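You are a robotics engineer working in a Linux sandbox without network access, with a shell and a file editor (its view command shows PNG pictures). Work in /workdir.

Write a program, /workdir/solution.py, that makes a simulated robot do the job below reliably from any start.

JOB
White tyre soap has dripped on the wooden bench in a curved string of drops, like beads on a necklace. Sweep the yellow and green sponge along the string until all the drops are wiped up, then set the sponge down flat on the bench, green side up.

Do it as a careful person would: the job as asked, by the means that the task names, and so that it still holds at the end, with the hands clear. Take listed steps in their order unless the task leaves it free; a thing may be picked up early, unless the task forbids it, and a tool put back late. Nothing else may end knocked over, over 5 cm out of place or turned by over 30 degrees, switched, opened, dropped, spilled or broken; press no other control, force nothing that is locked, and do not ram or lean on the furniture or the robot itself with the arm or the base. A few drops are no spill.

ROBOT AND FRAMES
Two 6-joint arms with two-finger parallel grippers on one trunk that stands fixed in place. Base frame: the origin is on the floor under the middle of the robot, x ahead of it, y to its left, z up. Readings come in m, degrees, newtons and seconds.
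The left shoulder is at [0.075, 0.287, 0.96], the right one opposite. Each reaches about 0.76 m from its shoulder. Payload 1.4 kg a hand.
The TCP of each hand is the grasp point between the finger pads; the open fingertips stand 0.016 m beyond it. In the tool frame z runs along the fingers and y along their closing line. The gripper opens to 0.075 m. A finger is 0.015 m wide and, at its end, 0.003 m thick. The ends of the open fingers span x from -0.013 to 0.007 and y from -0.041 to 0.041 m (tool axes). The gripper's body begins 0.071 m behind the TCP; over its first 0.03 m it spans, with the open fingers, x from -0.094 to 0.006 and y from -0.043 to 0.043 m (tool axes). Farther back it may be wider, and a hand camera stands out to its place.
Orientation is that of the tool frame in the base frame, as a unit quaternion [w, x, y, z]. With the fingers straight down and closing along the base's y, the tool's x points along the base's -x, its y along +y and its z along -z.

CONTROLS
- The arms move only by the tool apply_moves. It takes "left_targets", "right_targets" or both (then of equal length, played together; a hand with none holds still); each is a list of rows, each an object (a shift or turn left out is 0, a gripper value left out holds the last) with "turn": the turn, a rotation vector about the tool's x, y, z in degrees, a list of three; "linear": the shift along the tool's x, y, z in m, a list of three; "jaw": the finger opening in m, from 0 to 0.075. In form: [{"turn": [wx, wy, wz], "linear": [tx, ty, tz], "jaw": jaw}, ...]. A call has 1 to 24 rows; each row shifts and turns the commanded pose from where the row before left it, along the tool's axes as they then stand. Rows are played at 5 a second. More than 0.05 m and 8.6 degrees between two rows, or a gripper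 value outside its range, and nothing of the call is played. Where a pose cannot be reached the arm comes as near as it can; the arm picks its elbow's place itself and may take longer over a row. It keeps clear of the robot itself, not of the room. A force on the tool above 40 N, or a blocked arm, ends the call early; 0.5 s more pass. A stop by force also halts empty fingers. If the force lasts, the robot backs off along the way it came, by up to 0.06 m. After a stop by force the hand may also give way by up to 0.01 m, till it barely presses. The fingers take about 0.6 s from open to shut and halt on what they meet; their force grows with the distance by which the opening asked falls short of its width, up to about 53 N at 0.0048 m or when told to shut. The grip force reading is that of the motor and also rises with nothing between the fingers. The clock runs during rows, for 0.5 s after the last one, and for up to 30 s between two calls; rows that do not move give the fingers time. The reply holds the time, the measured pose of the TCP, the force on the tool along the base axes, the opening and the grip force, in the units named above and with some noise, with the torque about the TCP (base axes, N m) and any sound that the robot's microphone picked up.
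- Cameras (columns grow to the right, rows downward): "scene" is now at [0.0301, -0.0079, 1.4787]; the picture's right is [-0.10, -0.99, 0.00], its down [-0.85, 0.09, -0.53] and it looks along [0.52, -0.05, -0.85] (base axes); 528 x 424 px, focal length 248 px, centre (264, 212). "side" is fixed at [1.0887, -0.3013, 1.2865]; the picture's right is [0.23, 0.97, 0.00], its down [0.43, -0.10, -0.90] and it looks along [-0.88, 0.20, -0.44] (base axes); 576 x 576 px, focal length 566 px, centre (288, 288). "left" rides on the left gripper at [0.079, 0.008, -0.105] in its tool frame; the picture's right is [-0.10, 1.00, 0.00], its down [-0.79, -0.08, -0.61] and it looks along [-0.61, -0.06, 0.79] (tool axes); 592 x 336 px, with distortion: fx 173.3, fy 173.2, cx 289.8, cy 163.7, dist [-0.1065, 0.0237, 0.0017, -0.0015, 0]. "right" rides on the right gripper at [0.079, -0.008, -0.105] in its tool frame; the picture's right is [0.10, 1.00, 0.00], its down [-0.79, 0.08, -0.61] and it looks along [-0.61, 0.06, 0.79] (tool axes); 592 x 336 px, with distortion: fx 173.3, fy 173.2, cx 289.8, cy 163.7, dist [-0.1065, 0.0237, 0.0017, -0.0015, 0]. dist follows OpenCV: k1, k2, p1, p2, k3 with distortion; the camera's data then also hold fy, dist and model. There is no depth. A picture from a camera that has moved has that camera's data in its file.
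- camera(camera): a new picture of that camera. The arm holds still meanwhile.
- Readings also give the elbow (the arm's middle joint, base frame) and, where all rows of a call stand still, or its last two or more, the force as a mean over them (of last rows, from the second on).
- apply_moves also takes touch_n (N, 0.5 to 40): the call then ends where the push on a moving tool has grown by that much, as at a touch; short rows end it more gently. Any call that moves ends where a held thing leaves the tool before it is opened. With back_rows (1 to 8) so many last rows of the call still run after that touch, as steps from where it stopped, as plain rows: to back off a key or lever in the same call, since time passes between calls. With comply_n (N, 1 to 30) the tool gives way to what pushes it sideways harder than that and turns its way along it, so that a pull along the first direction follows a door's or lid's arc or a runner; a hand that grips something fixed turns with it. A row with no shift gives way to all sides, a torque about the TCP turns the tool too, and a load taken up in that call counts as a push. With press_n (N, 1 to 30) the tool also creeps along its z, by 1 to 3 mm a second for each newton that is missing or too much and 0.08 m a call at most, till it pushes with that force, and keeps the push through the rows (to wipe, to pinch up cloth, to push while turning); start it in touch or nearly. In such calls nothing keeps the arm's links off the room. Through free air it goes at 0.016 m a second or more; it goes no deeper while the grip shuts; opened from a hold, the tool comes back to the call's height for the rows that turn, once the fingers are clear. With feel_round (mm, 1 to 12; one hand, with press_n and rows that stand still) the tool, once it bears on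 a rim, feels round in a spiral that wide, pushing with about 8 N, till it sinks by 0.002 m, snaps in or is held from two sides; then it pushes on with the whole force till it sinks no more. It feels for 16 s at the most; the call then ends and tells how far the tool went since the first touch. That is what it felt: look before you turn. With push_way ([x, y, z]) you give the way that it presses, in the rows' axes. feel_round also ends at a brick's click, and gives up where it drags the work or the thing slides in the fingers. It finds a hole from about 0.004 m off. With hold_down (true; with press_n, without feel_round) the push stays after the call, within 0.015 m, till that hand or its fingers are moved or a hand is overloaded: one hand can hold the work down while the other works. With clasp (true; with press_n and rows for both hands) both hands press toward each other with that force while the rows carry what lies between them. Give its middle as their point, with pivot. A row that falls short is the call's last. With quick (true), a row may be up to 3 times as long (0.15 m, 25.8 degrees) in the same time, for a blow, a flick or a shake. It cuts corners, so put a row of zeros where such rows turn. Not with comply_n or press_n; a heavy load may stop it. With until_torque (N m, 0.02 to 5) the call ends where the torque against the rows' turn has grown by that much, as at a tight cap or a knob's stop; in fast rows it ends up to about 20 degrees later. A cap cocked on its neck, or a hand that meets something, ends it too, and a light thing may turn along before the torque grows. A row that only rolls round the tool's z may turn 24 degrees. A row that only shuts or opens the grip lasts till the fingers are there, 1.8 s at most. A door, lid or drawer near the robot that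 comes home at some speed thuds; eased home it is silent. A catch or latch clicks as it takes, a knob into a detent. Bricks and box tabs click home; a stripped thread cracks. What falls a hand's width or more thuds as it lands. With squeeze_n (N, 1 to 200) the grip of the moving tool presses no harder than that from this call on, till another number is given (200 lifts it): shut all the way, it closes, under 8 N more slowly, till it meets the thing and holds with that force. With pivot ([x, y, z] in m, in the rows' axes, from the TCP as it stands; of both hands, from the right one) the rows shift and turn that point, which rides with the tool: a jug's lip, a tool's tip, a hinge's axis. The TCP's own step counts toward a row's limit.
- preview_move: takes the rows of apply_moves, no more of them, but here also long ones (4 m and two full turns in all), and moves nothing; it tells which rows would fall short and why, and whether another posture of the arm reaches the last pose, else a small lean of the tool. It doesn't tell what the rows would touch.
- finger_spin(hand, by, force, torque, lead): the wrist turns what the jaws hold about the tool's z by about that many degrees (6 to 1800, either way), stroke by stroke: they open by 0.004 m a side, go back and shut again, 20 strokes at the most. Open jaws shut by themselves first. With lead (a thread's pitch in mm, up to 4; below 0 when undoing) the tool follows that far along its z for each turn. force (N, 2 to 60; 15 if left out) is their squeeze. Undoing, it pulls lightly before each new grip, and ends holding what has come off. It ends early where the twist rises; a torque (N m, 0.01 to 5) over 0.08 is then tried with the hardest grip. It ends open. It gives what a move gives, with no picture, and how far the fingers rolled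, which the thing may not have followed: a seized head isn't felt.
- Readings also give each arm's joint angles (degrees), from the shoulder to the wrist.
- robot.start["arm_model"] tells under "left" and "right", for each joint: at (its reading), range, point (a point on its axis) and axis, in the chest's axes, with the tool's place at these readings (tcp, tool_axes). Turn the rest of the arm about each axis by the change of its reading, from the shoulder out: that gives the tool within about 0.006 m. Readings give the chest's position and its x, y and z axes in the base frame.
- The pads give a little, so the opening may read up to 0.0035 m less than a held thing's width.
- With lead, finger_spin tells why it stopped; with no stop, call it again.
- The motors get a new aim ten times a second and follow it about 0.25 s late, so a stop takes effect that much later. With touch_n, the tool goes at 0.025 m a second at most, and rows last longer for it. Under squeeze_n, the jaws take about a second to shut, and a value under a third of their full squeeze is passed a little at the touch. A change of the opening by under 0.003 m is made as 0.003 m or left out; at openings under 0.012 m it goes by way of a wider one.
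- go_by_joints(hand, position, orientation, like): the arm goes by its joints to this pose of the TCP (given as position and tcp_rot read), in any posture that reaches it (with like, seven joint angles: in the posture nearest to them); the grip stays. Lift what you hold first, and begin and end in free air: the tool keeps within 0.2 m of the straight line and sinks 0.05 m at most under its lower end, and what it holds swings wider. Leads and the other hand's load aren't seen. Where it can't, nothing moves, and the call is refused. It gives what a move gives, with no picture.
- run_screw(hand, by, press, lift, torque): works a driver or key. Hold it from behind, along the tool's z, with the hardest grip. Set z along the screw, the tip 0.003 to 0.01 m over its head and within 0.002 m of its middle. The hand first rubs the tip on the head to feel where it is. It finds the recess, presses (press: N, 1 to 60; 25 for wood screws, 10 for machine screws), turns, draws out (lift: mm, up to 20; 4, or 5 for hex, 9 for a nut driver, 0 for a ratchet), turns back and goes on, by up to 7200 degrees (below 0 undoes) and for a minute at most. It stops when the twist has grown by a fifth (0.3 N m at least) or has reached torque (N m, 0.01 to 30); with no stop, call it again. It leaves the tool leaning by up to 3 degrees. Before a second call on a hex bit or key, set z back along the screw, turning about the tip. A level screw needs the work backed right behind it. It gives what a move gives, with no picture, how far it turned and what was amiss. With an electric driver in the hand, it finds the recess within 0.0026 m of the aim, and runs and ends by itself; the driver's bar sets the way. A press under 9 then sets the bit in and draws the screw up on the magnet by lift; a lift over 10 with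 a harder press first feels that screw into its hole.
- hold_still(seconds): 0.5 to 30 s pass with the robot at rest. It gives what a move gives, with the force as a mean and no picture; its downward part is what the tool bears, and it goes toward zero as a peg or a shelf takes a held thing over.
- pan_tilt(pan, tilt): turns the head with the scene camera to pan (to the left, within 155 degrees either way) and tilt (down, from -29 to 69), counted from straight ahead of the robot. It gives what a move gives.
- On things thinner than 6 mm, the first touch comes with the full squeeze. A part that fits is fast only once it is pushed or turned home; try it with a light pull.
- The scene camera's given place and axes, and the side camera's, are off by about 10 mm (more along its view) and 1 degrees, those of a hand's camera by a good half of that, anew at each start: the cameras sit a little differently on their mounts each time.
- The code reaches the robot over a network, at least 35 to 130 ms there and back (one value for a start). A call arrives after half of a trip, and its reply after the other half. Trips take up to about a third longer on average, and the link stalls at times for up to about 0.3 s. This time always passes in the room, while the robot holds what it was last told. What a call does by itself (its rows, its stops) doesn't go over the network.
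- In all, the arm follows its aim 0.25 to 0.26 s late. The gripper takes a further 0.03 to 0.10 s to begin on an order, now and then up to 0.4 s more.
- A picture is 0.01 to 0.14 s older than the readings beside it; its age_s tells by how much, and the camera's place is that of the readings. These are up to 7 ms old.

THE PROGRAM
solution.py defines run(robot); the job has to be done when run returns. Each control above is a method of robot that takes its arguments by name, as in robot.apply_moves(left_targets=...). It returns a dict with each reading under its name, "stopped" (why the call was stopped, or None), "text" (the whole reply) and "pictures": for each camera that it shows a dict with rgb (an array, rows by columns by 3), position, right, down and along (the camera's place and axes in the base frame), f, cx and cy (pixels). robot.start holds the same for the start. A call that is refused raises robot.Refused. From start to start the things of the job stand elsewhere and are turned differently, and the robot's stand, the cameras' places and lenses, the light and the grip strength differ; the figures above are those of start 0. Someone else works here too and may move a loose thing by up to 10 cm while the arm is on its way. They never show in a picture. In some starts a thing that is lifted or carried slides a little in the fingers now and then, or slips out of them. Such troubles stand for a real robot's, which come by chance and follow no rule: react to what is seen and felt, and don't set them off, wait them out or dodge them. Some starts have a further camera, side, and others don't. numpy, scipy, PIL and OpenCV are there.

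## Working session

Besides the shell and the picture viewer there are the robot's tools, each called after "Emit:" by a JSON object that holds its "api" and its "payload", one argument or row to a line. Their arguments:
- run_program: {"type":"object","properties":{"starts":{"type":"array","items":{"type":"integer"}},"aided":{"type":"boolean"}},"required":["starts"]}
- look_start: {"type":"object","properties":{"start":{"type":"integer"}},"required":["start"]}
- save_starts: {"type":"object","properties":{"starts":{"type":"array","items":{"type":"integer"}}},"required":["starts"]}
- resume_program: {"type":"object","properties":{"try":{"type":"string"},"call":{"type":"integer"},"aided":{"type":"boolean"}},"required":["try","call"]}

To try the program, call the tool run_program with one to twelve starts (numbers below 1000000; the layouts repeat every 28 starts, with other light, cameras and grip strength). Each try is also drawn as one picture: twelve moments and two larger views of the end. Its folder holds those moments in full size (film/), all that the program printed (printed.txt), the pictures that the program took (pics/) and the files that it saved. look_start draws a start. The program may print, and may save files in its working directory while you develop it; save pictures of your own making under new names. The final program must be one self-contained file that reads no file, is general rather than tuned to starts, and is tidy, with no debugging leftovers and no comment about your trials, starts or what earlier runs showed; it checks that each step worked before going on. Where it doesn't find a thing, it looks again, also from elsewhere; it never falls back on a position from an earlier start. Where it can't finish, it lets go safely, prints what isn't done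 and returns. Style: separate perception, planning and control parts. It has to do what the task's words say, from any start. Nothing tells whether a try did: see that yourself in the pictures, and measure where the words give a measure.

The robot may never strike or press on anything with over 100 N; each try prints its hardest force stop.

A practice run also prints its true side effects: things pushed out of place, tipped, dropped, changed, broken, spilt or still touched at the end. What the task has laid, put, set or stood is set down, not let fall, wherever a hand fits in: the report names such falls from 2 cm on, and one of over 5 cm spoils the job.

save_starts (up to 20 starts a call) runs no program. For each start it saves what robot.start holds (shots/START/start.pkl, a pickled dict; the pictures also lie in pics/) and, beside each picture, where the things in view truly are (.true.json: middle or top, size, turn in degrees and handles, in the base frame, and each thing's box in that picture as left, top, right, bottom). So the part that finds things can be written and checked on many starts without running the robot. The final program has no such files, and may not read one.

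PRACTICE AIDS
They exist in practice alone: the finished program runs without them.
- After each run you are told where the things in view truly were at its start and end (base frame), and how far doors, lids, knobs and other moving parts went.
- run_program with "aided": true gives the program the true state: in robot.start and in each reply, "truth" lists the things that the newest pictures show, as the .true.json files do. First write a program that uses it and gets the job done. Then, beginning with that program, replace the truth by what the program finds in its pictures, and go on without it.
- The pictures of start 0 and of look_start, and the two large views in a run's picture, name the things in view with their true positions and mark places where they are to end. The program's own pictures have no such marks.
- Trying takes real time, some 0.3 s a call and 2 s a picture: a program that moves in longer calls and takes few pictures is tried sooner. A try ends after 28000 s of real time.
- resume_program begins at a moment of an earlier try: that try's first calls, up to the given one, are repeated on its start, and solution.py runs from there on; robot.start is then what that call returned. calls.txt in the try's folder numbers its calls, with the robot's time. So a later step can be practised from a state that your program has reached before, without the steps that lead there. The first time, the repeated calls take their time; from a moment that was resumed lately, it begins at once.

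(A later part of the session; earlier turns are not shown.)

View /workdir/dev/m2.png

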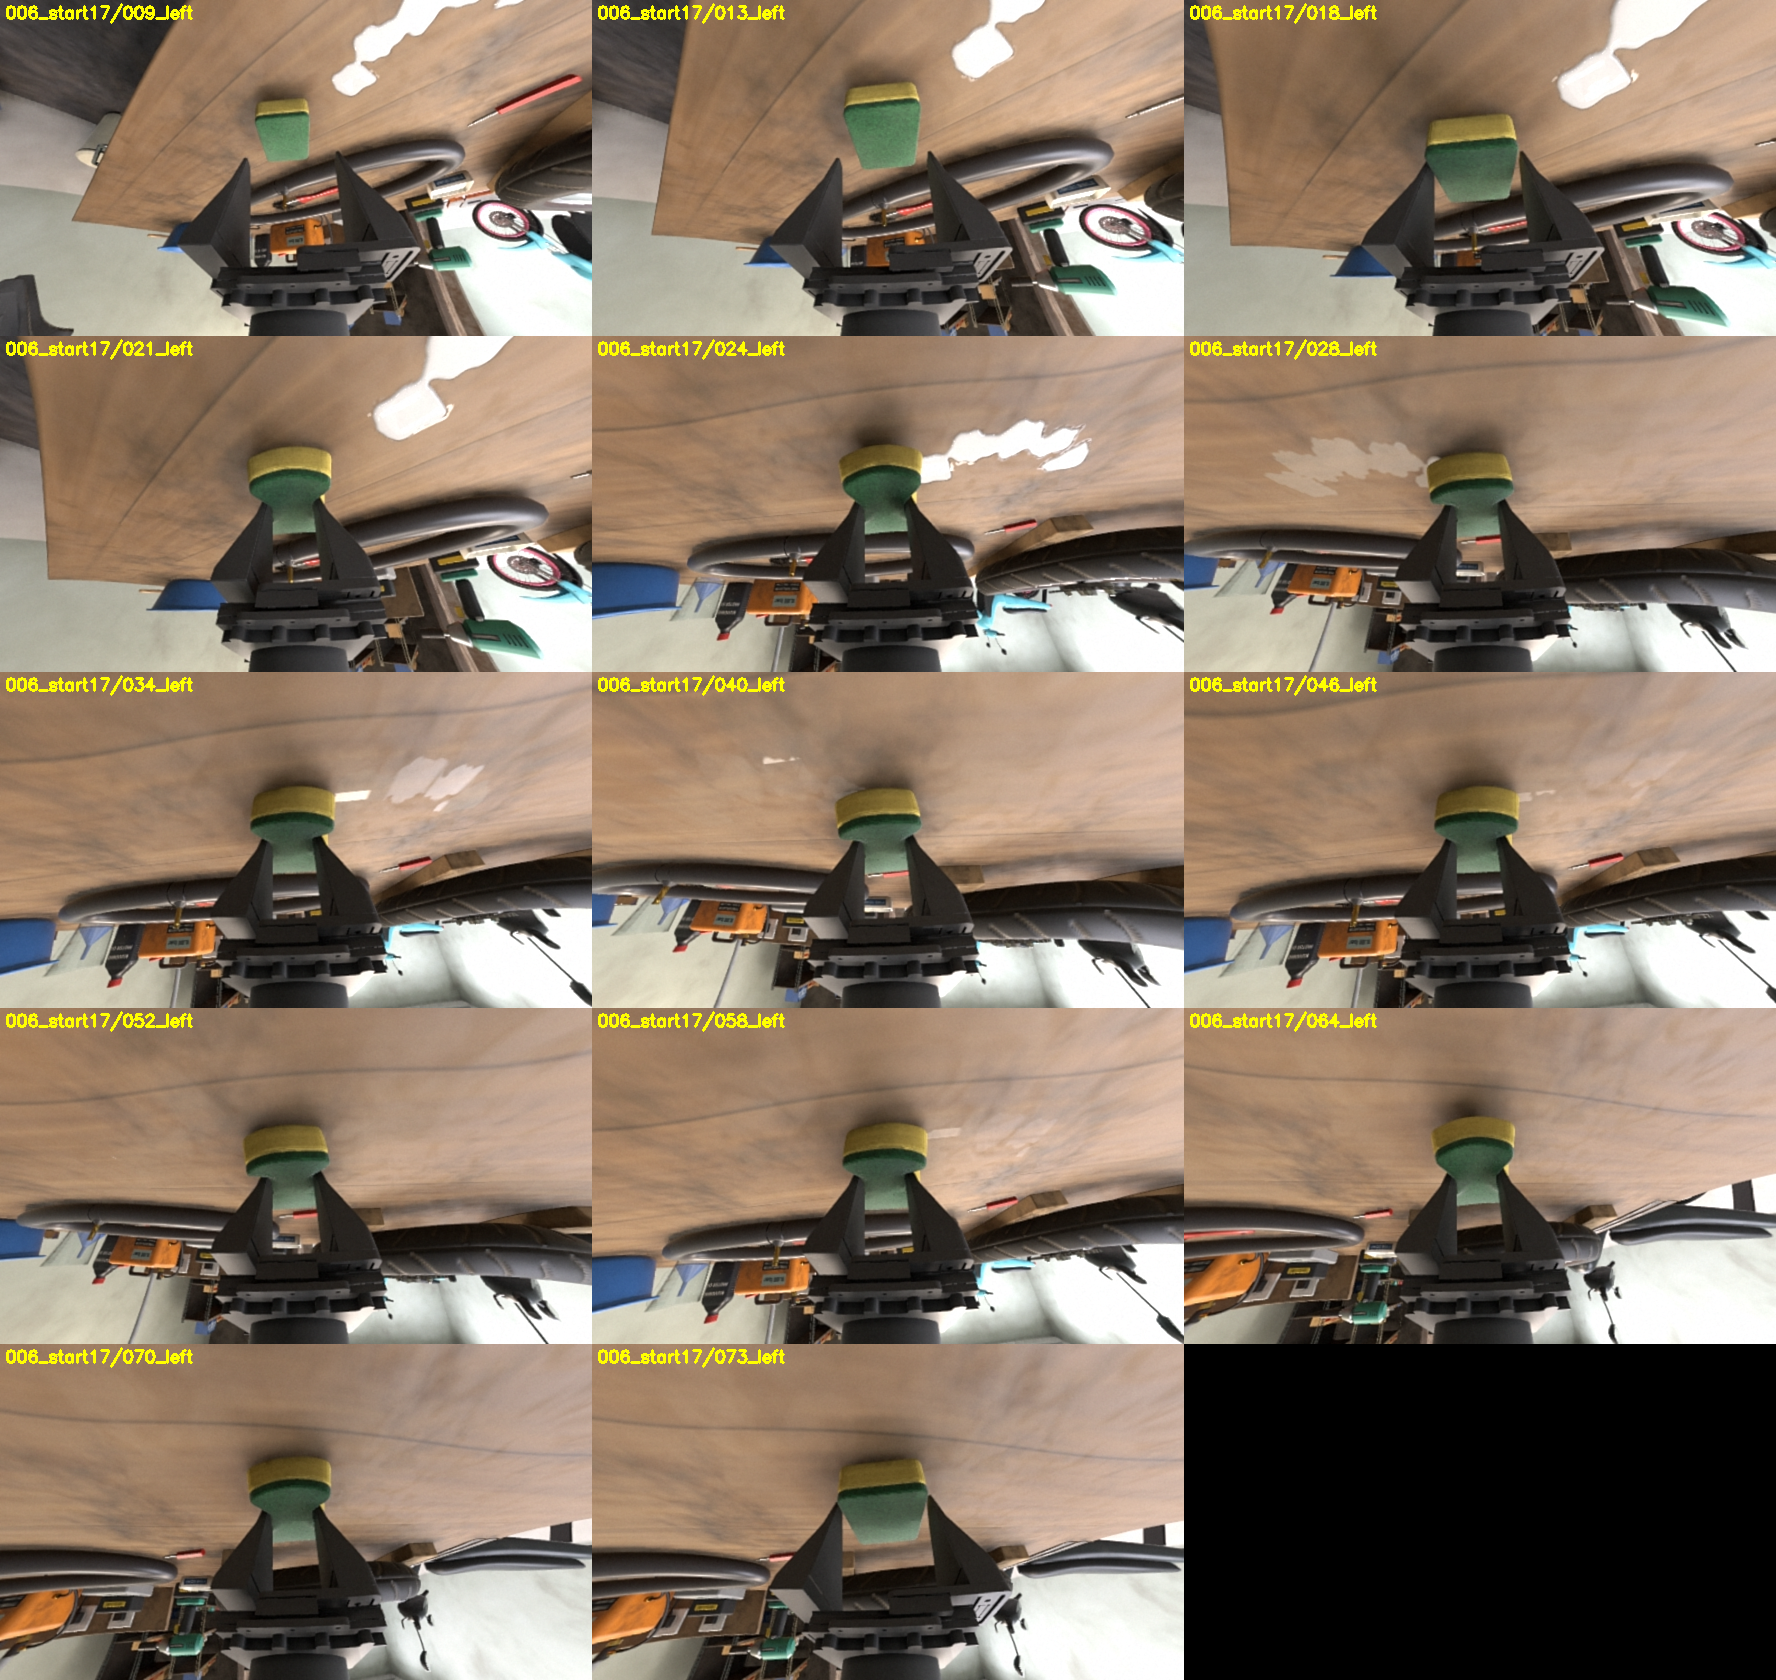

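```bash
cd /workdir && ls -la . src dev runs && cat src/a_head.py src/b_perc.py
```

```text
.:
total 76
drwxr-xr-x  9 agent agent  4096 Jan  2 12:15 .
drwxr-xr-x 22 root  root   4096 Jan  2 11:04 ..
drwxr-xr-x  2 agent agent  4096 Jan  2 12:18 __pycache__
drwxr-xr-x  2 agent agent  4096 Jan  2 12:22 dev
drwxr-xr-x  2 agent agent  4096 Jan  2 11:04 pics
drwxr-xr-x  8 agent agent  4096 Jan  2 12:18 runs
drwxr-xr-x 42 agent agent  4096 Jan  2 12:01 shots
-rw-r--r--  1 agent agent 40292 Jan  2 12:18 solution.py
drwxr-xr-x  2 agent agent  4096 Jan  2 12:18 src
drwxr-xr-x  3 agent agent  4096 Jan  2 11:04 start0

dev:
total 33708
drwxr-xr-x 2 agent agent    4096 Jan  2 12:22 .
drwxr-xr-x 9 agent agent    4096 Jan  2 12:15 ..
-rwxr-xr-x 1 agent agent     197 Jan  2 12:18 build.sh
-rw-r--r-- 1 agent agent    1793 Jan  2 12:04 e1.py
-rw-r--r-- 1 agent agent    2342 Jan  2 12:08 e2.py
-rw-r--r-- 1 agent agent 3483929 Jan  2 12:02 hv.png
-rw-r--r-- 1 agent agent    2814 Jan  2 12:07 ik.py
-rw-r--r-- 1 agent agent    1270 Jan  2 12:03 kin.py
-rw-r--r-- 1 agent agent    1990 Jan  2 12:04 lib.py
-rw-r--r-- 1 agent agent 3669436 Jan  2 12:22 m.png
-rw-r--r-- 1 agent agent 3669436 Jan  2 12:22 m2.png
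-rw-r--r-- 1 agent agent     647 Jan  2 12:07 mont.py
-rw-r--r-- 1 agent agent 3227645 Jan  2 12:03 or.png
-rw-r--r-- 1 agent agent    1262 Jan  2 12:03 ortho.py
-rw-r--r-- 1 agent agent    1091 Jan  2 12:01 ov.py
-rw-r--r-- 1 agent agent 4582607 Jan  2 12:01 ov0.png
-rw-r--r-- 1 agent agent 4660272 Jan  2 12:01 ov1.png
-rw-r--r-- 1 agent agent 4647962 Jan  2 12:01 ov2.png
-rw-r--r-- 1 agent agent     404 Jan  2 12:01 ov2.py
-rw-r--r-- 1 agent agent     803 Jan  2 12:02 ov3.py
-rw-r--r-- 1 agent agent     651 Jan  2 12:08 proj.py
-rw-r--r-- 1 agent agent 3198194 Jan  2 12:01 sv0.png
-rw-r--r-- 1 agent agent 3279091 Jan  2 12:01 sv1.png
-rw-r--r-- 1 agent agent    1351 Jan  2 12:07 t1.py
-rw-r--r-- 1 agent agent     674 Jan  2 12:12 t2.py
-rw-r--r-- 1 agent agent    1244 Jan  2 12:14 t3.py
-rw-r--r-- 1 agent agent    1147 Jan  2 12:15 t4.py
-rw-r--r-- 1 agent agent     803 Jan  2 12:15 t5.py
-rw-r--r-- 1 agent agent     758 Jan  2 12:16 t6.py
-rw-r--r-- 1 agent agent     595 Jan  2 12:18 t7.py
-rw-r--r-- 1 agent agent    1894 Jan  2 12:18 wrap.py

runs:
total 32
drwxr-xr-x 8 agent agent 4096 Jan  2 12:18 .
drwxr-xr-x 9 agent agent 4096 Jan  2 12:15 ..
drwxr-xr-x 4 agent agent 4096 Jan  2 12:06 003_start0
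drwxr-xr-x 4 agent agent 4096 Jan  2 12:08 004_start17
drwxr-xr-x 4 agent agent 4096 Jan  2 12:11 005_start17
drwxr-xr-x 4 agent agent 4096 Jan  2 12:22 006_start0
drwxr-xr-x 4 agent agent 4096 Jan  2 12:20 006_start1
drwxr-xr-x 4 agent agent 4096 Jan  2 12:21 006_start17

src:
total 56
drwxr-xr-x 2 agent agent  4096 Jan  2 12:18 .
drwxr-xr-x 9 agent agent  4096 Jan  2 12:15 ..
-rw-r--r-- 1 agent agent  1850 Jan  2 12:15 a_head.py
-rw-r--r-- 1 agent agent 13223 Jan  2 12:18 b_perc.py
-rw-r--r-- 1 agent agent 13218 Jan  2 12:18 c_plan.py
-rw-r--r-- 1 agent agent 10107 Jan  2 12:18 d_ctrl.py
"""Wipe a string of soap drops off the bench with the sponge, then set the sponge down.

Perception  The head camera maps the bench (bare wood, soap, sponge). A hand camera,
            calibrated on its own fingertips, locates the sponge for the grasp.
Planning    The arm model decides which hand holds the sponge, and at what lean, so that
            it reaches the whole string. If no single hold does, one hand first lays the
            sponge down where such a hold exists.
Control     Moves are closed on the readings, and each step is checked before the next.

Lengths are in metres, angles in radians unless a name says otherwise. A pose is a pair
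(position, rotation matrix) in the base frame.
"""
from dataclasses import dataclass, replace

import cv2
import numpy as np
from scipy import ndimage
from scipy.optimize import least_squares
from scipy.spatial.transform import Rotation

SIDES = {"left": 1.0, "right": -1.0}
UP = np.array([0.0, 0.0, 1.0])
FINGERS_DOWN = np.diag([-1.0, 1.0, -1.0])

SPONGE_LENGTH, SPONGE_WIDTH, SPONGE_HEIGHT = 0.090, 0.060, 0.032
SCOURER_HEIGHT = 0.008
USUAL_BENCH_HEIGHT = 0.80           # a first guess; the hand camera and touch refine it

JAW_OPEN, JAW_HOLD = 0.075, 0.036
FINGERTIPS = np.array([-0.003, 0.0, 0.016])     # between the fingers' ends, in the tool frame


class Setback(Exception):
    """A step did not work; the job goes on from a fresh look at the bench."""


def turned(vector):
    return Rotation.from_rotvec(vector).as_matrix()


def turn_between(first, second):
    """The rotation vector, in the axes of `first`, that takes it to `second`."""
    return Rotation.from_matrix(first.T @ second).as_rotvec()


def heading(angle):
    return np.array([np.cos(angle), np.sin(angle), 0.0])


def wrapped(angle, period=2 * np.pi):
    return (angle + period / 2) % period - period / 2


# ----------------------------------------------------------------------------- perception

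WOOD_COLOUR = np.array([160.0, 128.0, 102.0])
FINGER_CORNERS = np.array([[0.006, -0.039, 0.015], [0.006, 0.039, 0.015]])


def hue_saturation_value(rgb):
    return np.moveaxis(cv2.cvtColor(rgb / np.float32(255), cv2.COLOR_RGB2HSV), -1, 0)


def wood_mask(rgb):
    hue, saturation, value = hue_saturation_value(rgb)
    return (hue > 10) & (hue < 40) & (saturation > 0.15) & (saturation < 0.65) & (value > 0.3)


def balanced(rgb):
    """The picture, smoothed and scaled so that the bench always has the same colour."""
    rgb = cv2.GaussianBlur(rgb.astype(np.float32), (0, 0), 0.6)
    for _ in range(3):
        wood = wood_mask(rgb) & (rgb[..., 2] < 0.75 * rgb[..., 0])
        if wood.sum() < 500:
            break
        bright = wood & (rgb[..., 0] > 0.75 * np.percentile(rgb[wood][:, 0], 70))
        rgb = rgb * (WOOD_COLOUR / np.median(rgb[bright], axis=0)).astype(np.float32)
    return rgb


class View:
    """A picture together with the geometry of its camera."""

    def __init__(self, picture, shift=0.0):
        self.rgb = balanced(picture["rgb"])
        self.position = np.array(picture["position"], float) + shift
        self.axes = np.array([picture["right"], picture["down"], picture["along"]], float)
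        self.matrix = np.array([[picture["f"], 0, picture["cx"] - 0.5],
                                [0, picture.get("fy", picture["f"]), picture["cy"] - 0.5],
                                [0, 0, 1.0]])
        self.distortion = np.array(picture.get("dist", np.zeros(5)), float)

    def flat(self, points):
        """Where points fall in the ideal image plane at unit distance."""
        local = (points - self.position) @ self.axes.T
        return local[..., :2] / np.maximum(local[..., 2:], 1e-3)

    def pixels(self, points):
        x, y = np.moveaxis(self.flat(points), -1, 0)
        k1, k2, p1, p2, k3 = self.distortion
        r2 = x * x + y * y
        radial = 1 + r2 * (k1 + r2 * (k2 + r2 * k3))
        bent = np.stack([x * radial + 2 * p1 * x * y + p2 * (r2 + 2 * x * x),
                         y * radial + 2 * p2 * x * y + p1 * (r2 + 2 * y * y)], -1)
        return bent * np.diag(self.matrix)[:2] + self.matrix[:2, 2]

    def undistorted(self, pixels):
        pixels = np.array(pixels, float).reshape(-1, 1, 2)
        return cv2.undistortPoints(pixels, self.matrix, self.distortion)[:, 0]

    def rays(self, pixels):
        rays = self.undistorted(pixels) @ self.axes[:2] + self.axes[2]
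        return rays / np.linalg.norm(rays, axis=1, keepdims=True)

    def on_level(self, pixel, height):
        """The point at that height which the pixel shows, or None above the horizon."""
        ray = self.rays([pixel])[0]
        if ray[2] > -0.1:
            return None
        return self.position + ray * (height - self.position[2]) / ray[2]


def find_fingertip(view, expected, reach=26, zoom=3):
    """The apex of the dark finger near that pixel, or None unless it stands out clearly."""
    corner = np.round(expected).astype(int) - reach
    window = view.rgb[corner[1]:corner[1] + 2 * reach, corner[0]:corner[0] + 2 * reach, 0]
    red = cv2.resize(window, None, fx=zoom, fy=zoom, interpolation=cv2.INTER_CUBIC)
    dark, light = np.percentile(red[-4 * zoom:], 8), np.percentile(red, 70)
    labels, _ = ndimage.label(red < (dark + light) / 2)
    feet = labels[-1][labels[-1] > 0]
    if light < 1.6 * dark or not len(feet):
        return None
    finger = labels == np.bincount(feet).argmax()
    top = np.flatnonzero(finger.any(axis=1))[0]
    widths = finger[top:top + 12 * zoom].sum(axis=1) / zoom
    if top < zoom or len(widths) < 12 * zoom or widths[4 * zoom] > 9 or not 6 < widths[-1] < 18:
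        return None
    column = np.nonzero(finger[top:top + 2 * zoom])[1].mean()
    return corner + (np.array([column + 0.5, top]) / zoom - 0.5)


def find_camera_shift(view, tool):
    """How far the hand camera sits from its given place (tool axes), from the open fingers."""
    corners = tool[0] + FINGER_CORNERS @ tool[1].T
    tips = [find_fingertip(view, pixel) for pixel in view.pixels(corners)]
    if any(tip is None for tip in tips):
        return None
    across = [np.eye(3) - np.outer(ray, ray) for ray in view.rays(tips)]
    position = np.linalg.solve(sum(across), sum(a @ c for a, c in zip(across, corners)))
    miss = max(np.linalg.norm(a @ (c - position)) for a, c in zip(across, corners))
    shift = tool[1].T @ (position - view.position)
    return shift if miss < 0.002 and np.linalg.norm(shift) < 0.035 else None


@dataclass
class Sponge:
    base: np.ndarray        # the middle of its underside
    yaw: float              # the direction of its length
    tilt: np.ndarray        # the rotation from the camera's given axes to its true ones
    misfit: float = 0.0

    def hull(self):
        return SPONGE_HULLS[1] @ turned(UP * self.yaw).T + self.base


def rounded_slab(low, high, radius=0.008, bevel=0.002):
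    """Points on the hull of a layer of the sponge, in the sponge's own frame."""
    angles = np.radians(np.concatenate([np.linspace(a, a + 90, 5) for a in range(0, 360, 90)]))
    quadrants = np.repeat([[1, 1], [-1, 1], [-1, -1], [1, -1]], 5, axis=0)
    centres = quadrants * (np.array([SPONGE_LENGTH, SPONGE_WIDTH]) / 2 - radius)
    outward = np.column_stack([np.cos(angles), np.sin(angles)])
    rings = [(radius - bevel, low), (radius, low + bevel), (radius, high - bevel), (radius - bevel, high)]
    return np.vstack([np.column_stack([centres + r * outward, np.full(20, z)]) for r, z in rings])


SPONGE_HULLS = (rounded_slab(SPONGE_HEIGHT - SCOURER_HEIGHT, SPONGE_HEIGHT),
                rounded_slab(0.0, SPONGE_HEIGHT))
COMPASS = np.array([heading(a)[:2] for a in np.linspace(0, 2 * np.pi, 36, endpoint=False)]).T


def sponge_masks(view):
    """The green and the yellow pixels."""
    red, green, blue = np.moveaxis(view.rgb, -1, 0)
    hue, saturation, value = hue_saturation_value(view.rgb)
    greens = (green > red + 3) & (green > blue + 6) & (saturation > 0.14)
    yellows = (hue > 39) & (hue < 75) & (saturation > 0.42) & (value > 0.15) & ~greens
    return greens, yellows


def extents(view, mask):
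    """How far a region reaches in each compass direction, and where the frame doesn't cut it."""
    pixels = np.argwhere(mask & ~ndimage.binary_erosion(mask))[:, ::-1]
    reach = view.undistorted(pixels) @ COMPASS
    farthest = pixels[reach.argmax(axis=0)]
    inside = ((farthest > 1) & (farthest < np.array(mask.shape[::-1]) - 2)).all(axis=1)
    return reach.max(axis=0) + 0.4 / view.matrix[0, 0], inside


def fit_sponge(view, regions, guess, pivot, tilt_doubt, height_doubt):
    """Fit the sponge's shape to its green and its whole outline.

    The camera may be tilted about `pivot` against its given axes; that is fitted too.
    """
    seen = [extents(view, region) for region in regions]
    focal = view.matrix[0, 0]

    def outline_errors(x):
        attitude, tilt = turned(UP * x[3]), turned([x[4], x[5], 0.0])
        errors = []
        for hull, (reach, inside) in zip(SPONGE_HULLS, seen):
            points = pivot + (hull @ attitude.T + x[:3] - pivot) @ tilt
            errors.append(focal * inside * ((view.flat(points) @ COMPASS).max(axis=0) - reach))
        return np.concatenate(errors)

    def errors(x):
        priors = 2 * np.array([(x[2] - guess[2]) / height_doubt, x[4] / tilt_doubt, x[5] / tilt_doubt])
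        outline = outline_errors(x)
        return np.concatenate([outline / (1 + (outline / 1.5) ** 2) ** 0.25, priors])

    fits = [least_squares(errors, [*guess, yaw, 0.0, 0.0], x_scale=[0.01] * 3 + [0.1] * 3, max_nfev=40)
            for yaw in np.radians([0, 60, 120])]
    x = min(fits, key=lambda fit: fit.cost).x
    misfit = np.abs(outline_errors(x)).mean() / focal * np.linalg.norm(x[:3] - view.position)
    return Sponge(x[:3], wrapped(x[3], np.pi), turned([x[4], x[5], 0.0]), misfit)


def find_sponge(view, bench_height, tool=None):
    """The sponge lying green side up on the bench, or None. `tool` is given for a hand camera."""
    greens, yellows = sponge_masks(view)
    greens = ndimage.binary_opening(greens, iterations=1 if tool is None else 2)
    yellows = ndimage.binary_opening(yellows) if tool is not None else yellows
    bodies, _ = ndimage.label(ndimage.binary_closing(greens | yellows) | greens)
    labels, count = ndimage.label(greens)
    areas = np.bincount(labels.ravel())
    wood = wood_mask(view.rgb)
    found = []
    for label in 1 + np.flatnonzero(areas[1:] > 60):
        green = labels == label
        top = view.on_level(ndimage.center_of_mass(green)[::-1], bench_height + SPONGE_HEIGHT)
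        if top is None or not (0.2 < top[0] < 0.9 and abs(top[1]) < 0.7):
            continue
        sight = top - view.position
        expected = (SPONGE_LENGTH * SPONGE_WIDTH * -sight[2] * view.matrix[0, 0] ** 2
                    / (sight @ view.axes[2]) ** 3)
        body = bodies == bodies[green][0]
        ring = ndimage.binary_dilation(body, iterations=5) & ~ndimage.binary_dilation(body, iterations=2)
        if not 0.35 < areas[label] / expected < 2.5 or wood[ring].mean() < 0.3:
            continue
        guess = top - SPONGE_HEIGHT * UP
        if tool is None:
            found.append(fit_sponge(view, (green, body), guess, view.position, 0.001, 0.001))
        else:
            found.append(fit_sponge(view, (green, body), guess, tool[0], np.radians(4), 0.012))
    found = [sponge for sponge in found if sponge.misfit < (0.008 if tool is None else 0.003)]
    return min(found, key=lambda sponge: sponge.misfit, default=None)


class BenchMap:
    """The bench from above, as the head camera sees it: what is free, and where soap lies."""

    CELL = 0.003
    ORIGIN = np.array([0.15, -0.66])
    SHAPE = (250, 440)

    def __init__(self, view, height, sponge=None):
        self.cells = self.ORIGIN + self.CELL * np.moveaxis(np.indices(self.SHAPE), 0, -1)
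        pixels = view.pixels(np.dstack([self.cells, np.full(self.SHAPE, height)])).astype(np.float32)
        self.rgb = cv2.remap(view.rgb, pixels, None, cv2.INTER_LINEAR)
        covered = np.zeros(view.rgb.shape[:2], np.float32)
        if sponge is not None:
            outline = cv2.convexHull(np.round(view.pixels(sponge.hull())).astype(np.int32))
            cv2.fillConvexPoly(covered, outline, 1.0)
        self.covered = ndimage.binary_dilation(cv2.remap(covered, pixels, None, cv2.INTER_LINEAR) > 0.5,
                                               iterations=5)
        wood = wood_mask(self.rgb) & (self.rgb[..., 0] > 0.58 * WOOD_COLOUR[0])
        self.wood = largest(ndimage.binary_opening(wood, iterations=2))
        self.soap = self._soap()
        free = self.wood | self.covered | ndimage.binary_dilation(self.soap, iterations=3)
        self.free = largest(ndimage.binary_closing(free, iterations=2))
        obstacles = ~self.free & (np.cumsum(self.free, axis=0) > 0)
        self._room = self.CELL * ndimage.distance_transform_edt(self.free)
        self._clearance = self.CELL * ndimage.distance_transform_edt(~obstacles)

    def wood_colour(self, where, span):
        """The colour of the wood round each cell, taken from the cells in `where`."""
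        weight = ndimage.gaussian_filter(where.astype(np.float32), span / self.CELL)
        total = ndimage.gaussian_filter(self.rgb * where[..., None], (span / self.CELL,) * 2 + (0,))
        return (total + 1e-4 * WOOD_COLOUR) / (weight[..., None] + 1e-4)

    def _soap(self):
        """White patches that lie in the open on the wood."""
        saturation = hue_saturation_value(self.rgb)[1]
        white = (self.rgb[..., 2] > 1.45 * self.wood_colour(self.wood, 0.04)[..., 2]) & (saturation < 0.25)
        labels, _ = ndimage.label(white)
        rims = ndimage.binary_dilation(white, iterations=3)
        soap = np.zeros(self.SHAPE, bool)
        for label in 1 + np.flatnonzero(np.bincount(labels.ravel())[1:] >= 6):
            patch = labels == label
            ring = ndimage.binary_dilation(patch, iterations=8) & ~rims
            if ring.any() and (self.wood | self.covered)[ring].mean() > 0.85:
                soap |= patch
        return soap

    def string(self):
        """The largest group of drops that lie close together."""
        if not self.soap.any():
            return self.soap
        groups, _ = ndimage.label(self.CELL * ndimage.distance_transform_edt(~self.soap) < 0.03)
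        return self.soap & (groups == np.bincount(groups[self.soap]).argmax())

    def _read(self, field, points):
        index = (np.atleast_2d(points)[:, :2] - self.ORIGIN) / self.CELL
        return ndimage.map_coordinates(field, index.T, order=1, mode="nearest")

    def room(self, points):
        """The distance from each point to the bench's edge or to anything standing on it."""
        return self._read(self._room, points)

    def clearance(self, points):
        """The distance from each point to anything standing on the bench."""
        return self._read(self._clearance, points)


def largest(mask):
    labels, count = ndimage.label(mask)
    return labels == np.bincount(labels[mask]).argmax() if count else mask
```

```bash
cd /workdir && cat src/c_plan.py
```

```text
# ------------------------------------------------------------------------------- planning

TIP_HEIGHT = 0.010          # of the fingertips over the bench while they hold the sponge
CARRY_HEIGHT = 0.025
NEAR_LOOK, FAR_LOOK = 0.040, 0.085      # how far over the grasp the hand stops to look
OVERRUN = 0.045             # how far a sweep runs past the string's ends
PITCHES = np.radians(np.arange(-15, 41, 5))
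LEANS = np.radians([0, 5, -5, 10, -10, 15, -15, 20, -20, 25, -25])
LOW_HAND_POINTS = np.array([[0.0, -0.041, 0.016], [0.0, 0.041, 0.016], [0.095, 0.0, -0.095],
                            [-0.094, -0.043, -0.071], [-0.094, 0.043, -0.071]])


class Kinematics:
    """One arm's joint angles for a pose and back, from the model that the robot gives."""

    def __init__(self, model, chest):
        real = [i for i, axis in enumerate(model["axis"]) if np.linalg.norm(axis) > 0.5]
        self.at = np.radians(model["at"])[real]
        self.limits = np.radians(model["range"])[real]
        self.points = np.array(model["point"])[real] + chest
        self.axes = np.array([np.array(model["axis"][i]) / np.linalg.norm(model["axis"][i]) for i in real])
        self.tcp = np.array(model["tcp"]) + chest
        self.tool = Rotation.from_matrix(np.array(model["tool_axes"]).T).as_matrix()
        self.tilt = np.eye(3)       # from the tool's read orientation to its true one

        tcp, self.square, points, axes = self._chain(np.radians([0, 0, 90, 90, 90, 0]))
        wrist = np.array([points[5][0], points[5][1], points[4][2]])
        forearm = points[3] - points[2]
        self.base, self.shoulder = points[0], points[1] - points[0]
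        self.upper, self.fore = np.linalg.norm(points[2] - points[1]), np.linalg.norm(forearm)
        self.straight = np.arctan2(forearm[2], forearm[0])
        self.drop, self.wrist = points[3][2] - wrist[2], self.square.T @ (wrist - tcp)
        self.signs = np.sign([axes[0][2], axes[4][0], axes[5][2]])
        self.limits[2, 0] = self.straight + np.radians(14)

    def _chain(self, joints):
        rotation, shift, points, axes = np.eye(3), np.zeros(3), [], []
        for point, axis, angle in zip(self.points, self.axes, joints - self.at):
            points.append(rotation @ point + shift)
            axes.append(rotation @ axis)
            step = turned(axis * angle)
            shift, rotation = shift + rotation @ (point - step @ point), rotation @ step
        return rotation @ self.tcp + shift, rotation @ self.tool, points, axes

    def pose(self, joints):
        position, rotation = self._chain(joints)[:2]
        return position, self.tilt @ rotation

    def joints(self, pose):
        """The joint angles for a pose; beyond the reach, those of the outstretched arm."""
        rotation = self.tilt.T @ pose[1]
        wrist = pose[0] + rotation @ self.wrist - self.base
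        yaw = np.arctan2(wrist[1], wrist[0])
        cos, sin = np.cos(yaw), np.sin(yaw)
        hand = np.array([[cos, sin, 0], [-sin, cos, 0], [0, 0, 1]]) @ rotation @ self.square.T
        pitch, roll = np.arctan2(hand[0, 2], hand[2, 2]), np.arctan2(hand[1, 0], hand[1, 1])
        swing = np.arcsin(np.clip(-hand[1, 2], -1, 1))
        out = np.hypot(wrist[0], wrist[1]) + self.drop * np.sin(pitch) - self.shoulder[0]
        up = wrist[2] + self.drop * np.cos(pitch) - self.shoulder[2]
        cosine = (out ** 2 + up ** 2 - self.upper ** 2 - self.fore ** 2) / (2 * self.upper * self.fore)
        bend = np.arccos(np.clip(cosine, -1, 1))
        lift = np.arctan2(out, up) - np.arctan2(self.fore * np.sin(bend), self.upper + self.fore * np.cos(bend))
        elbow = bend + self.straight
        return np.array([self.signs[0] * yaw, lift, elbow, np.pi + pitch - lift - elbow,
                         np.pi / 2 + self.signs[1] * swing, self.signs[2] * roll])

    def slack(self, *poses):
        """The least distance of any joint from its limit over these poses, in degrees."""
        joints = np.array([self.joints(pose) for pose in poses])
        return np.degrees(np.minimum(joints - self.limits[:, 0], self.limits[:, 1] - joints).min())

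    def outward(self, point):
        """The level direction from the arm's base to a point."""
        return heading(np.arctan2(point[1] - self.base[1], point[0] - self.base[0]))


def attitude(yaw, pitch, lean=0.0):
    """Fingers down, pitched toward `yaw`, and leant sideways."""
    return Rotation.from_euler("ZXY", [yaw, lean, -pitch]).as_matrix() @ FINGERS_DOWN


@dataclass
class Hold:
    """How a hand holds the sponge across its width."""

    side: str
    yaw: float
    pitch: float
    lean: float = 0.0

    def pose(self, base, rise=0.0):
        """The tool's pose with the sponge's underside `rise` over `base`."""
        rotation = attitude(self.yaw, self.pitch, self.lean)
        height = max(TIP_HEIGHT, 0.003 + JAW_OPEN / 2 * abs(np.sin(self.lean)))
        return base + (height + rise) * UP - rotation @ FINGERTIPS, rotation


def far_look(arm, hold, base):
    return hold.pose(base - 0.04 * arm.outward(base), FAR_LOOK)


def shortfall(value, wanted):
    return max(0.0, wanted - value)


class SoapString:
    """The centre line of the drops, run out a little at both ends."""

    def __init__(self, points, height):
        middle = points.mean(axis=0)
        along = np.linalg.svd(points - middle, full_matrices=False)[2][0]
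        if len(points) < 150:
            along = np.array([0.0, 1.0])
        along = along * np.sign(along[1] or 1.0)
        across = np.array([along[1], -along[0]])
        s, t = (points - middle) @ along, (points - middle) @ across
        curve = np.polyfit(s, t, 3 if np.ptp(s) > 0.1 else 0)
        inset = min(0.015, np.ptp(s) / 2)
        first, last = s.min() + inset, s.max() - inset

        def line(stations):
            offsets = np.polyval(curve, np.clip(stations, first, last))
            flat = middle + np.outer(stations, along) + np.outer(offsets, across)
            return np.column_stack([flat, np.full(len(flat), height)])

        self.points, self.across = points, np.append(across, 0.0)
        self.core = line(np.linspace(first, last, 4))
        self.path = line(np.linspace(first - OVERRUN, last + OVERRUN, 13))

    def distance(self, points):
        """From each point to the nearest soap."""
        gaps = np.atleast_2d(points)[:, None, :2] - self.points[None, ::5]
        return np.linalg.norm(gaps, axis=2).min(axis=1)


class Planner:
    """Chooses holds and places. Its plans come with a cost; the lowest is taken."""

    def __init__(self, arms, bench, string, offset):
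        self.arms, self.bench, self.string = arms, bench, string
        self.offset = offset        # from the head camera's places to the arms'
        self.sweeps = {(side, pitch): self.sweep(side, pitch) for side in arms for pitch in PITCHES}

    def sweep(self, side, pitch):
        """(cost, hold) for sweeping the string at that pitch, the sponge lying across it; or None."""
        arm, plans = self.arms[side], []
        square = np.arctan2(self.string.across[1], self.string.across[0])
        for skew in np.arange(-50, 51, 10):
            hold = Hold(side, square + np.radians(skew), pitch)
            slack = arm.slack(*[hold.pose(base + self.offset, 0.01) for base in self.string.core])
            if slack > 2:
                plans.append(((skew / 30) ** 2 + (shortfall(slack, 25) / 12) ** 2
                              + ((np.degrees(pitch) - 18) / 12) ** 2, hold))
        return cheapest(plans)

    def _crowding(self, pose):
        """A cost for low parts of the hand that come near other things."""
        points = pose[0] + LOW_HAND_POINTS @ pose[1].T
        low = points[points[:, 2] < self.string.core[0, 2] + 0.085]
        return sum((shortfall(gap, 0.02) / 0.02) ** 2 for gap in self.bench.clearance(low - self.offset))

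    def grasp_cost(self, hold, base, least_slack=3.0):
        """The cost of taking the sponge at `base` with that hold, or None out of reach."""
        arm, pose = self.arms[hold.side], hold.pose(base)
        slack = arm.slack(pose, hold.pose(base, NEAR_LOOK), far_look(arm, hold, base))
        if slack < least_slack:
            return None
        return (shortfall(slack, 15) / 8) ** 2 + (np.degrees(hold.lean) / 5) ** 2 + self._crowding(pose)

    def _grasps(self, sponge, leans):
        for side in self.arms:
            for yaw in (sponge.yaw, sponge.yaw + np.pi):
                for pitch in PITCHES:
                    for lean in leans:
                        hold = Hold(side, yaw, pitch, lean)
                        cost = self.grasp_cost(hold, sponge.base)
                        if cost is not None:
                            yield cost, hold

    def grasp(self, sponge):
        """(hold, sweeping hold). The latter is None if the sponge has to be laid elsewhere first."""
        best_sweep = cheapest(self.sweeps.values())
        if best_sweep is None:
            raise Setback("neither arm reaches the whole string of drops")
        direct = cheapest((cost + sweep[0], hold, sweep[1]) for cost, hold in self._grasps(sponge, [0.0])
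                          for sweep in [self.sweeps[hold.side, hold.pitch]] if sweep)
        if direct and direct[0] < best_sweep[0] + 5:
            return direct[1:]
        fetch = cheapest((cost + ((np.degrees(hold.pitch) - 15) / 20) ** 2, hold)
                         for cost, hold in self._grasps(sponge, LEANS))
        if fetch is None:
            raise Setback("the sponge is out of reach")
        return fetch[1], None

    def _places(self, height, room):
        """Places with that much bare wood round them, in the arms' frame."""
        cells = self.bench.cells[::5, ::5].reshape(-1, 2)
        cells = cells[(self.bench.room(cells) > room) & (cells[:, 0] < self.string.points[:, 0].max() + 0.06)]
        return np.column_stack([cells, np.full(len(cells), height)]) + self.offset

    def handover(self, hold, start):
        """(base, hold) at which to lay the sponge down, so that it can be taken for the sweep."""
        taker = cheapest(self.sweeps.values())[1]
        places = self._places(start[2] - self.offset[2], 0.065)
        gaps = self.string.distance(places - self.offset)
        plans = []
        for base in places[(gaps > 0.07) & (gaps < 0.12)]:
            outward = self.arms[taker.side].outward(base)
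            for skew in (0, -25, 25):
                yaw = np.arctan2(outward[1], outward[0]) + np.radians(skew)
                taking = self.grasp_cost(replace(taker, yaw=yaw), base)
                if taking is None:
                    continue
                for giver in (replace(hold, yaw=yaw, lean=0.0), replace(hold, yaw=yaw + np.pi, lean=0.0)):
                    giving = self.grasp_cost(giver, base)
                    if giving is not None:
                        plans.append((2 * taking + giving + 4 * np.linalg.norm(base - start), base, giver))
        plan = cheapest(plans)
        if plan is None:
            raise Setback("no free place that both grasps reach")
        return plan[1:]

    def resting_place(self, hold, height):
        """(base, hold) on the arm's own side of the string, where it leaves the string in view."""
        sign, arm = SIDES[hold.side], self.arms[hold.side]
        end = max(self.string.core + self.offset, key=lambda point: sign * point[1])
        places = self._places(height - self.offset[2], 0.07)
        plans = []
        for base in places[np.abs(sign * (places[:, 1] - end[1]) - 0.19) < 0.06]:
            outward = arm.outward(base)
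            resting = replace(hold, yaw=np.arctan2(outward[1], outward[0]))
            cost = self.grasp_cost(resting, base)
            if cost is not None:
                plans.append((cost + 10 * np.linalg.norm(base - end - [-0.02, 0.19 * sign, 0.0]), base, resting))
        plan = cheapest(plans)
        if plan is None:
            raise Setback("no free place to set the sponge down")
        return plan[1:]


def cheapest(plans):
    return min((plan for plan in plans if plan is not None), key=lambda plan: plan[0], default=None)


def within_reach(arm, hold, base, rise=0.0):
    """The hold's pose at `base`, drawn in toward the arm as far as the joints need."""
    for pull in np.arange(0.0, 0.15, 0.004):
        pose = hold.pose(base - pull * arm.outward(base), rise)
        if arm.slack(pose) > 1:
            return pose
    raise Setback("a place on the way is out of reach")


def carry_path(arm, first, last, start, goal):
    """Poses that take the sponge, level and low, from one hold and place to another."""
    rolls = [arm.joints(hold.pose(base))[5] * arm.signs[2] + np.arctan2(*arm.outward(base)[1::-1])
             for hold, base in ((first, start), (last, goal))]
    turn = wrapped(last.yaw - first.yaw - (rolls[1] - rolls[0])) + rolls[1] - rolls[0]
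    count = 2 + int(max(np.linalg.norm(goal - start) / 0.03, abs(turn) / 0.12))
    return [within_reach(arm, replace(first, yaw=first.yaw + share * turn,
                                      lean=first.lean + share * (last.lean - first.lean)),
                         start + share * (goal - start), CARRY_HEIGHT)
            for share in np.linspace(0, 1, count)]
```

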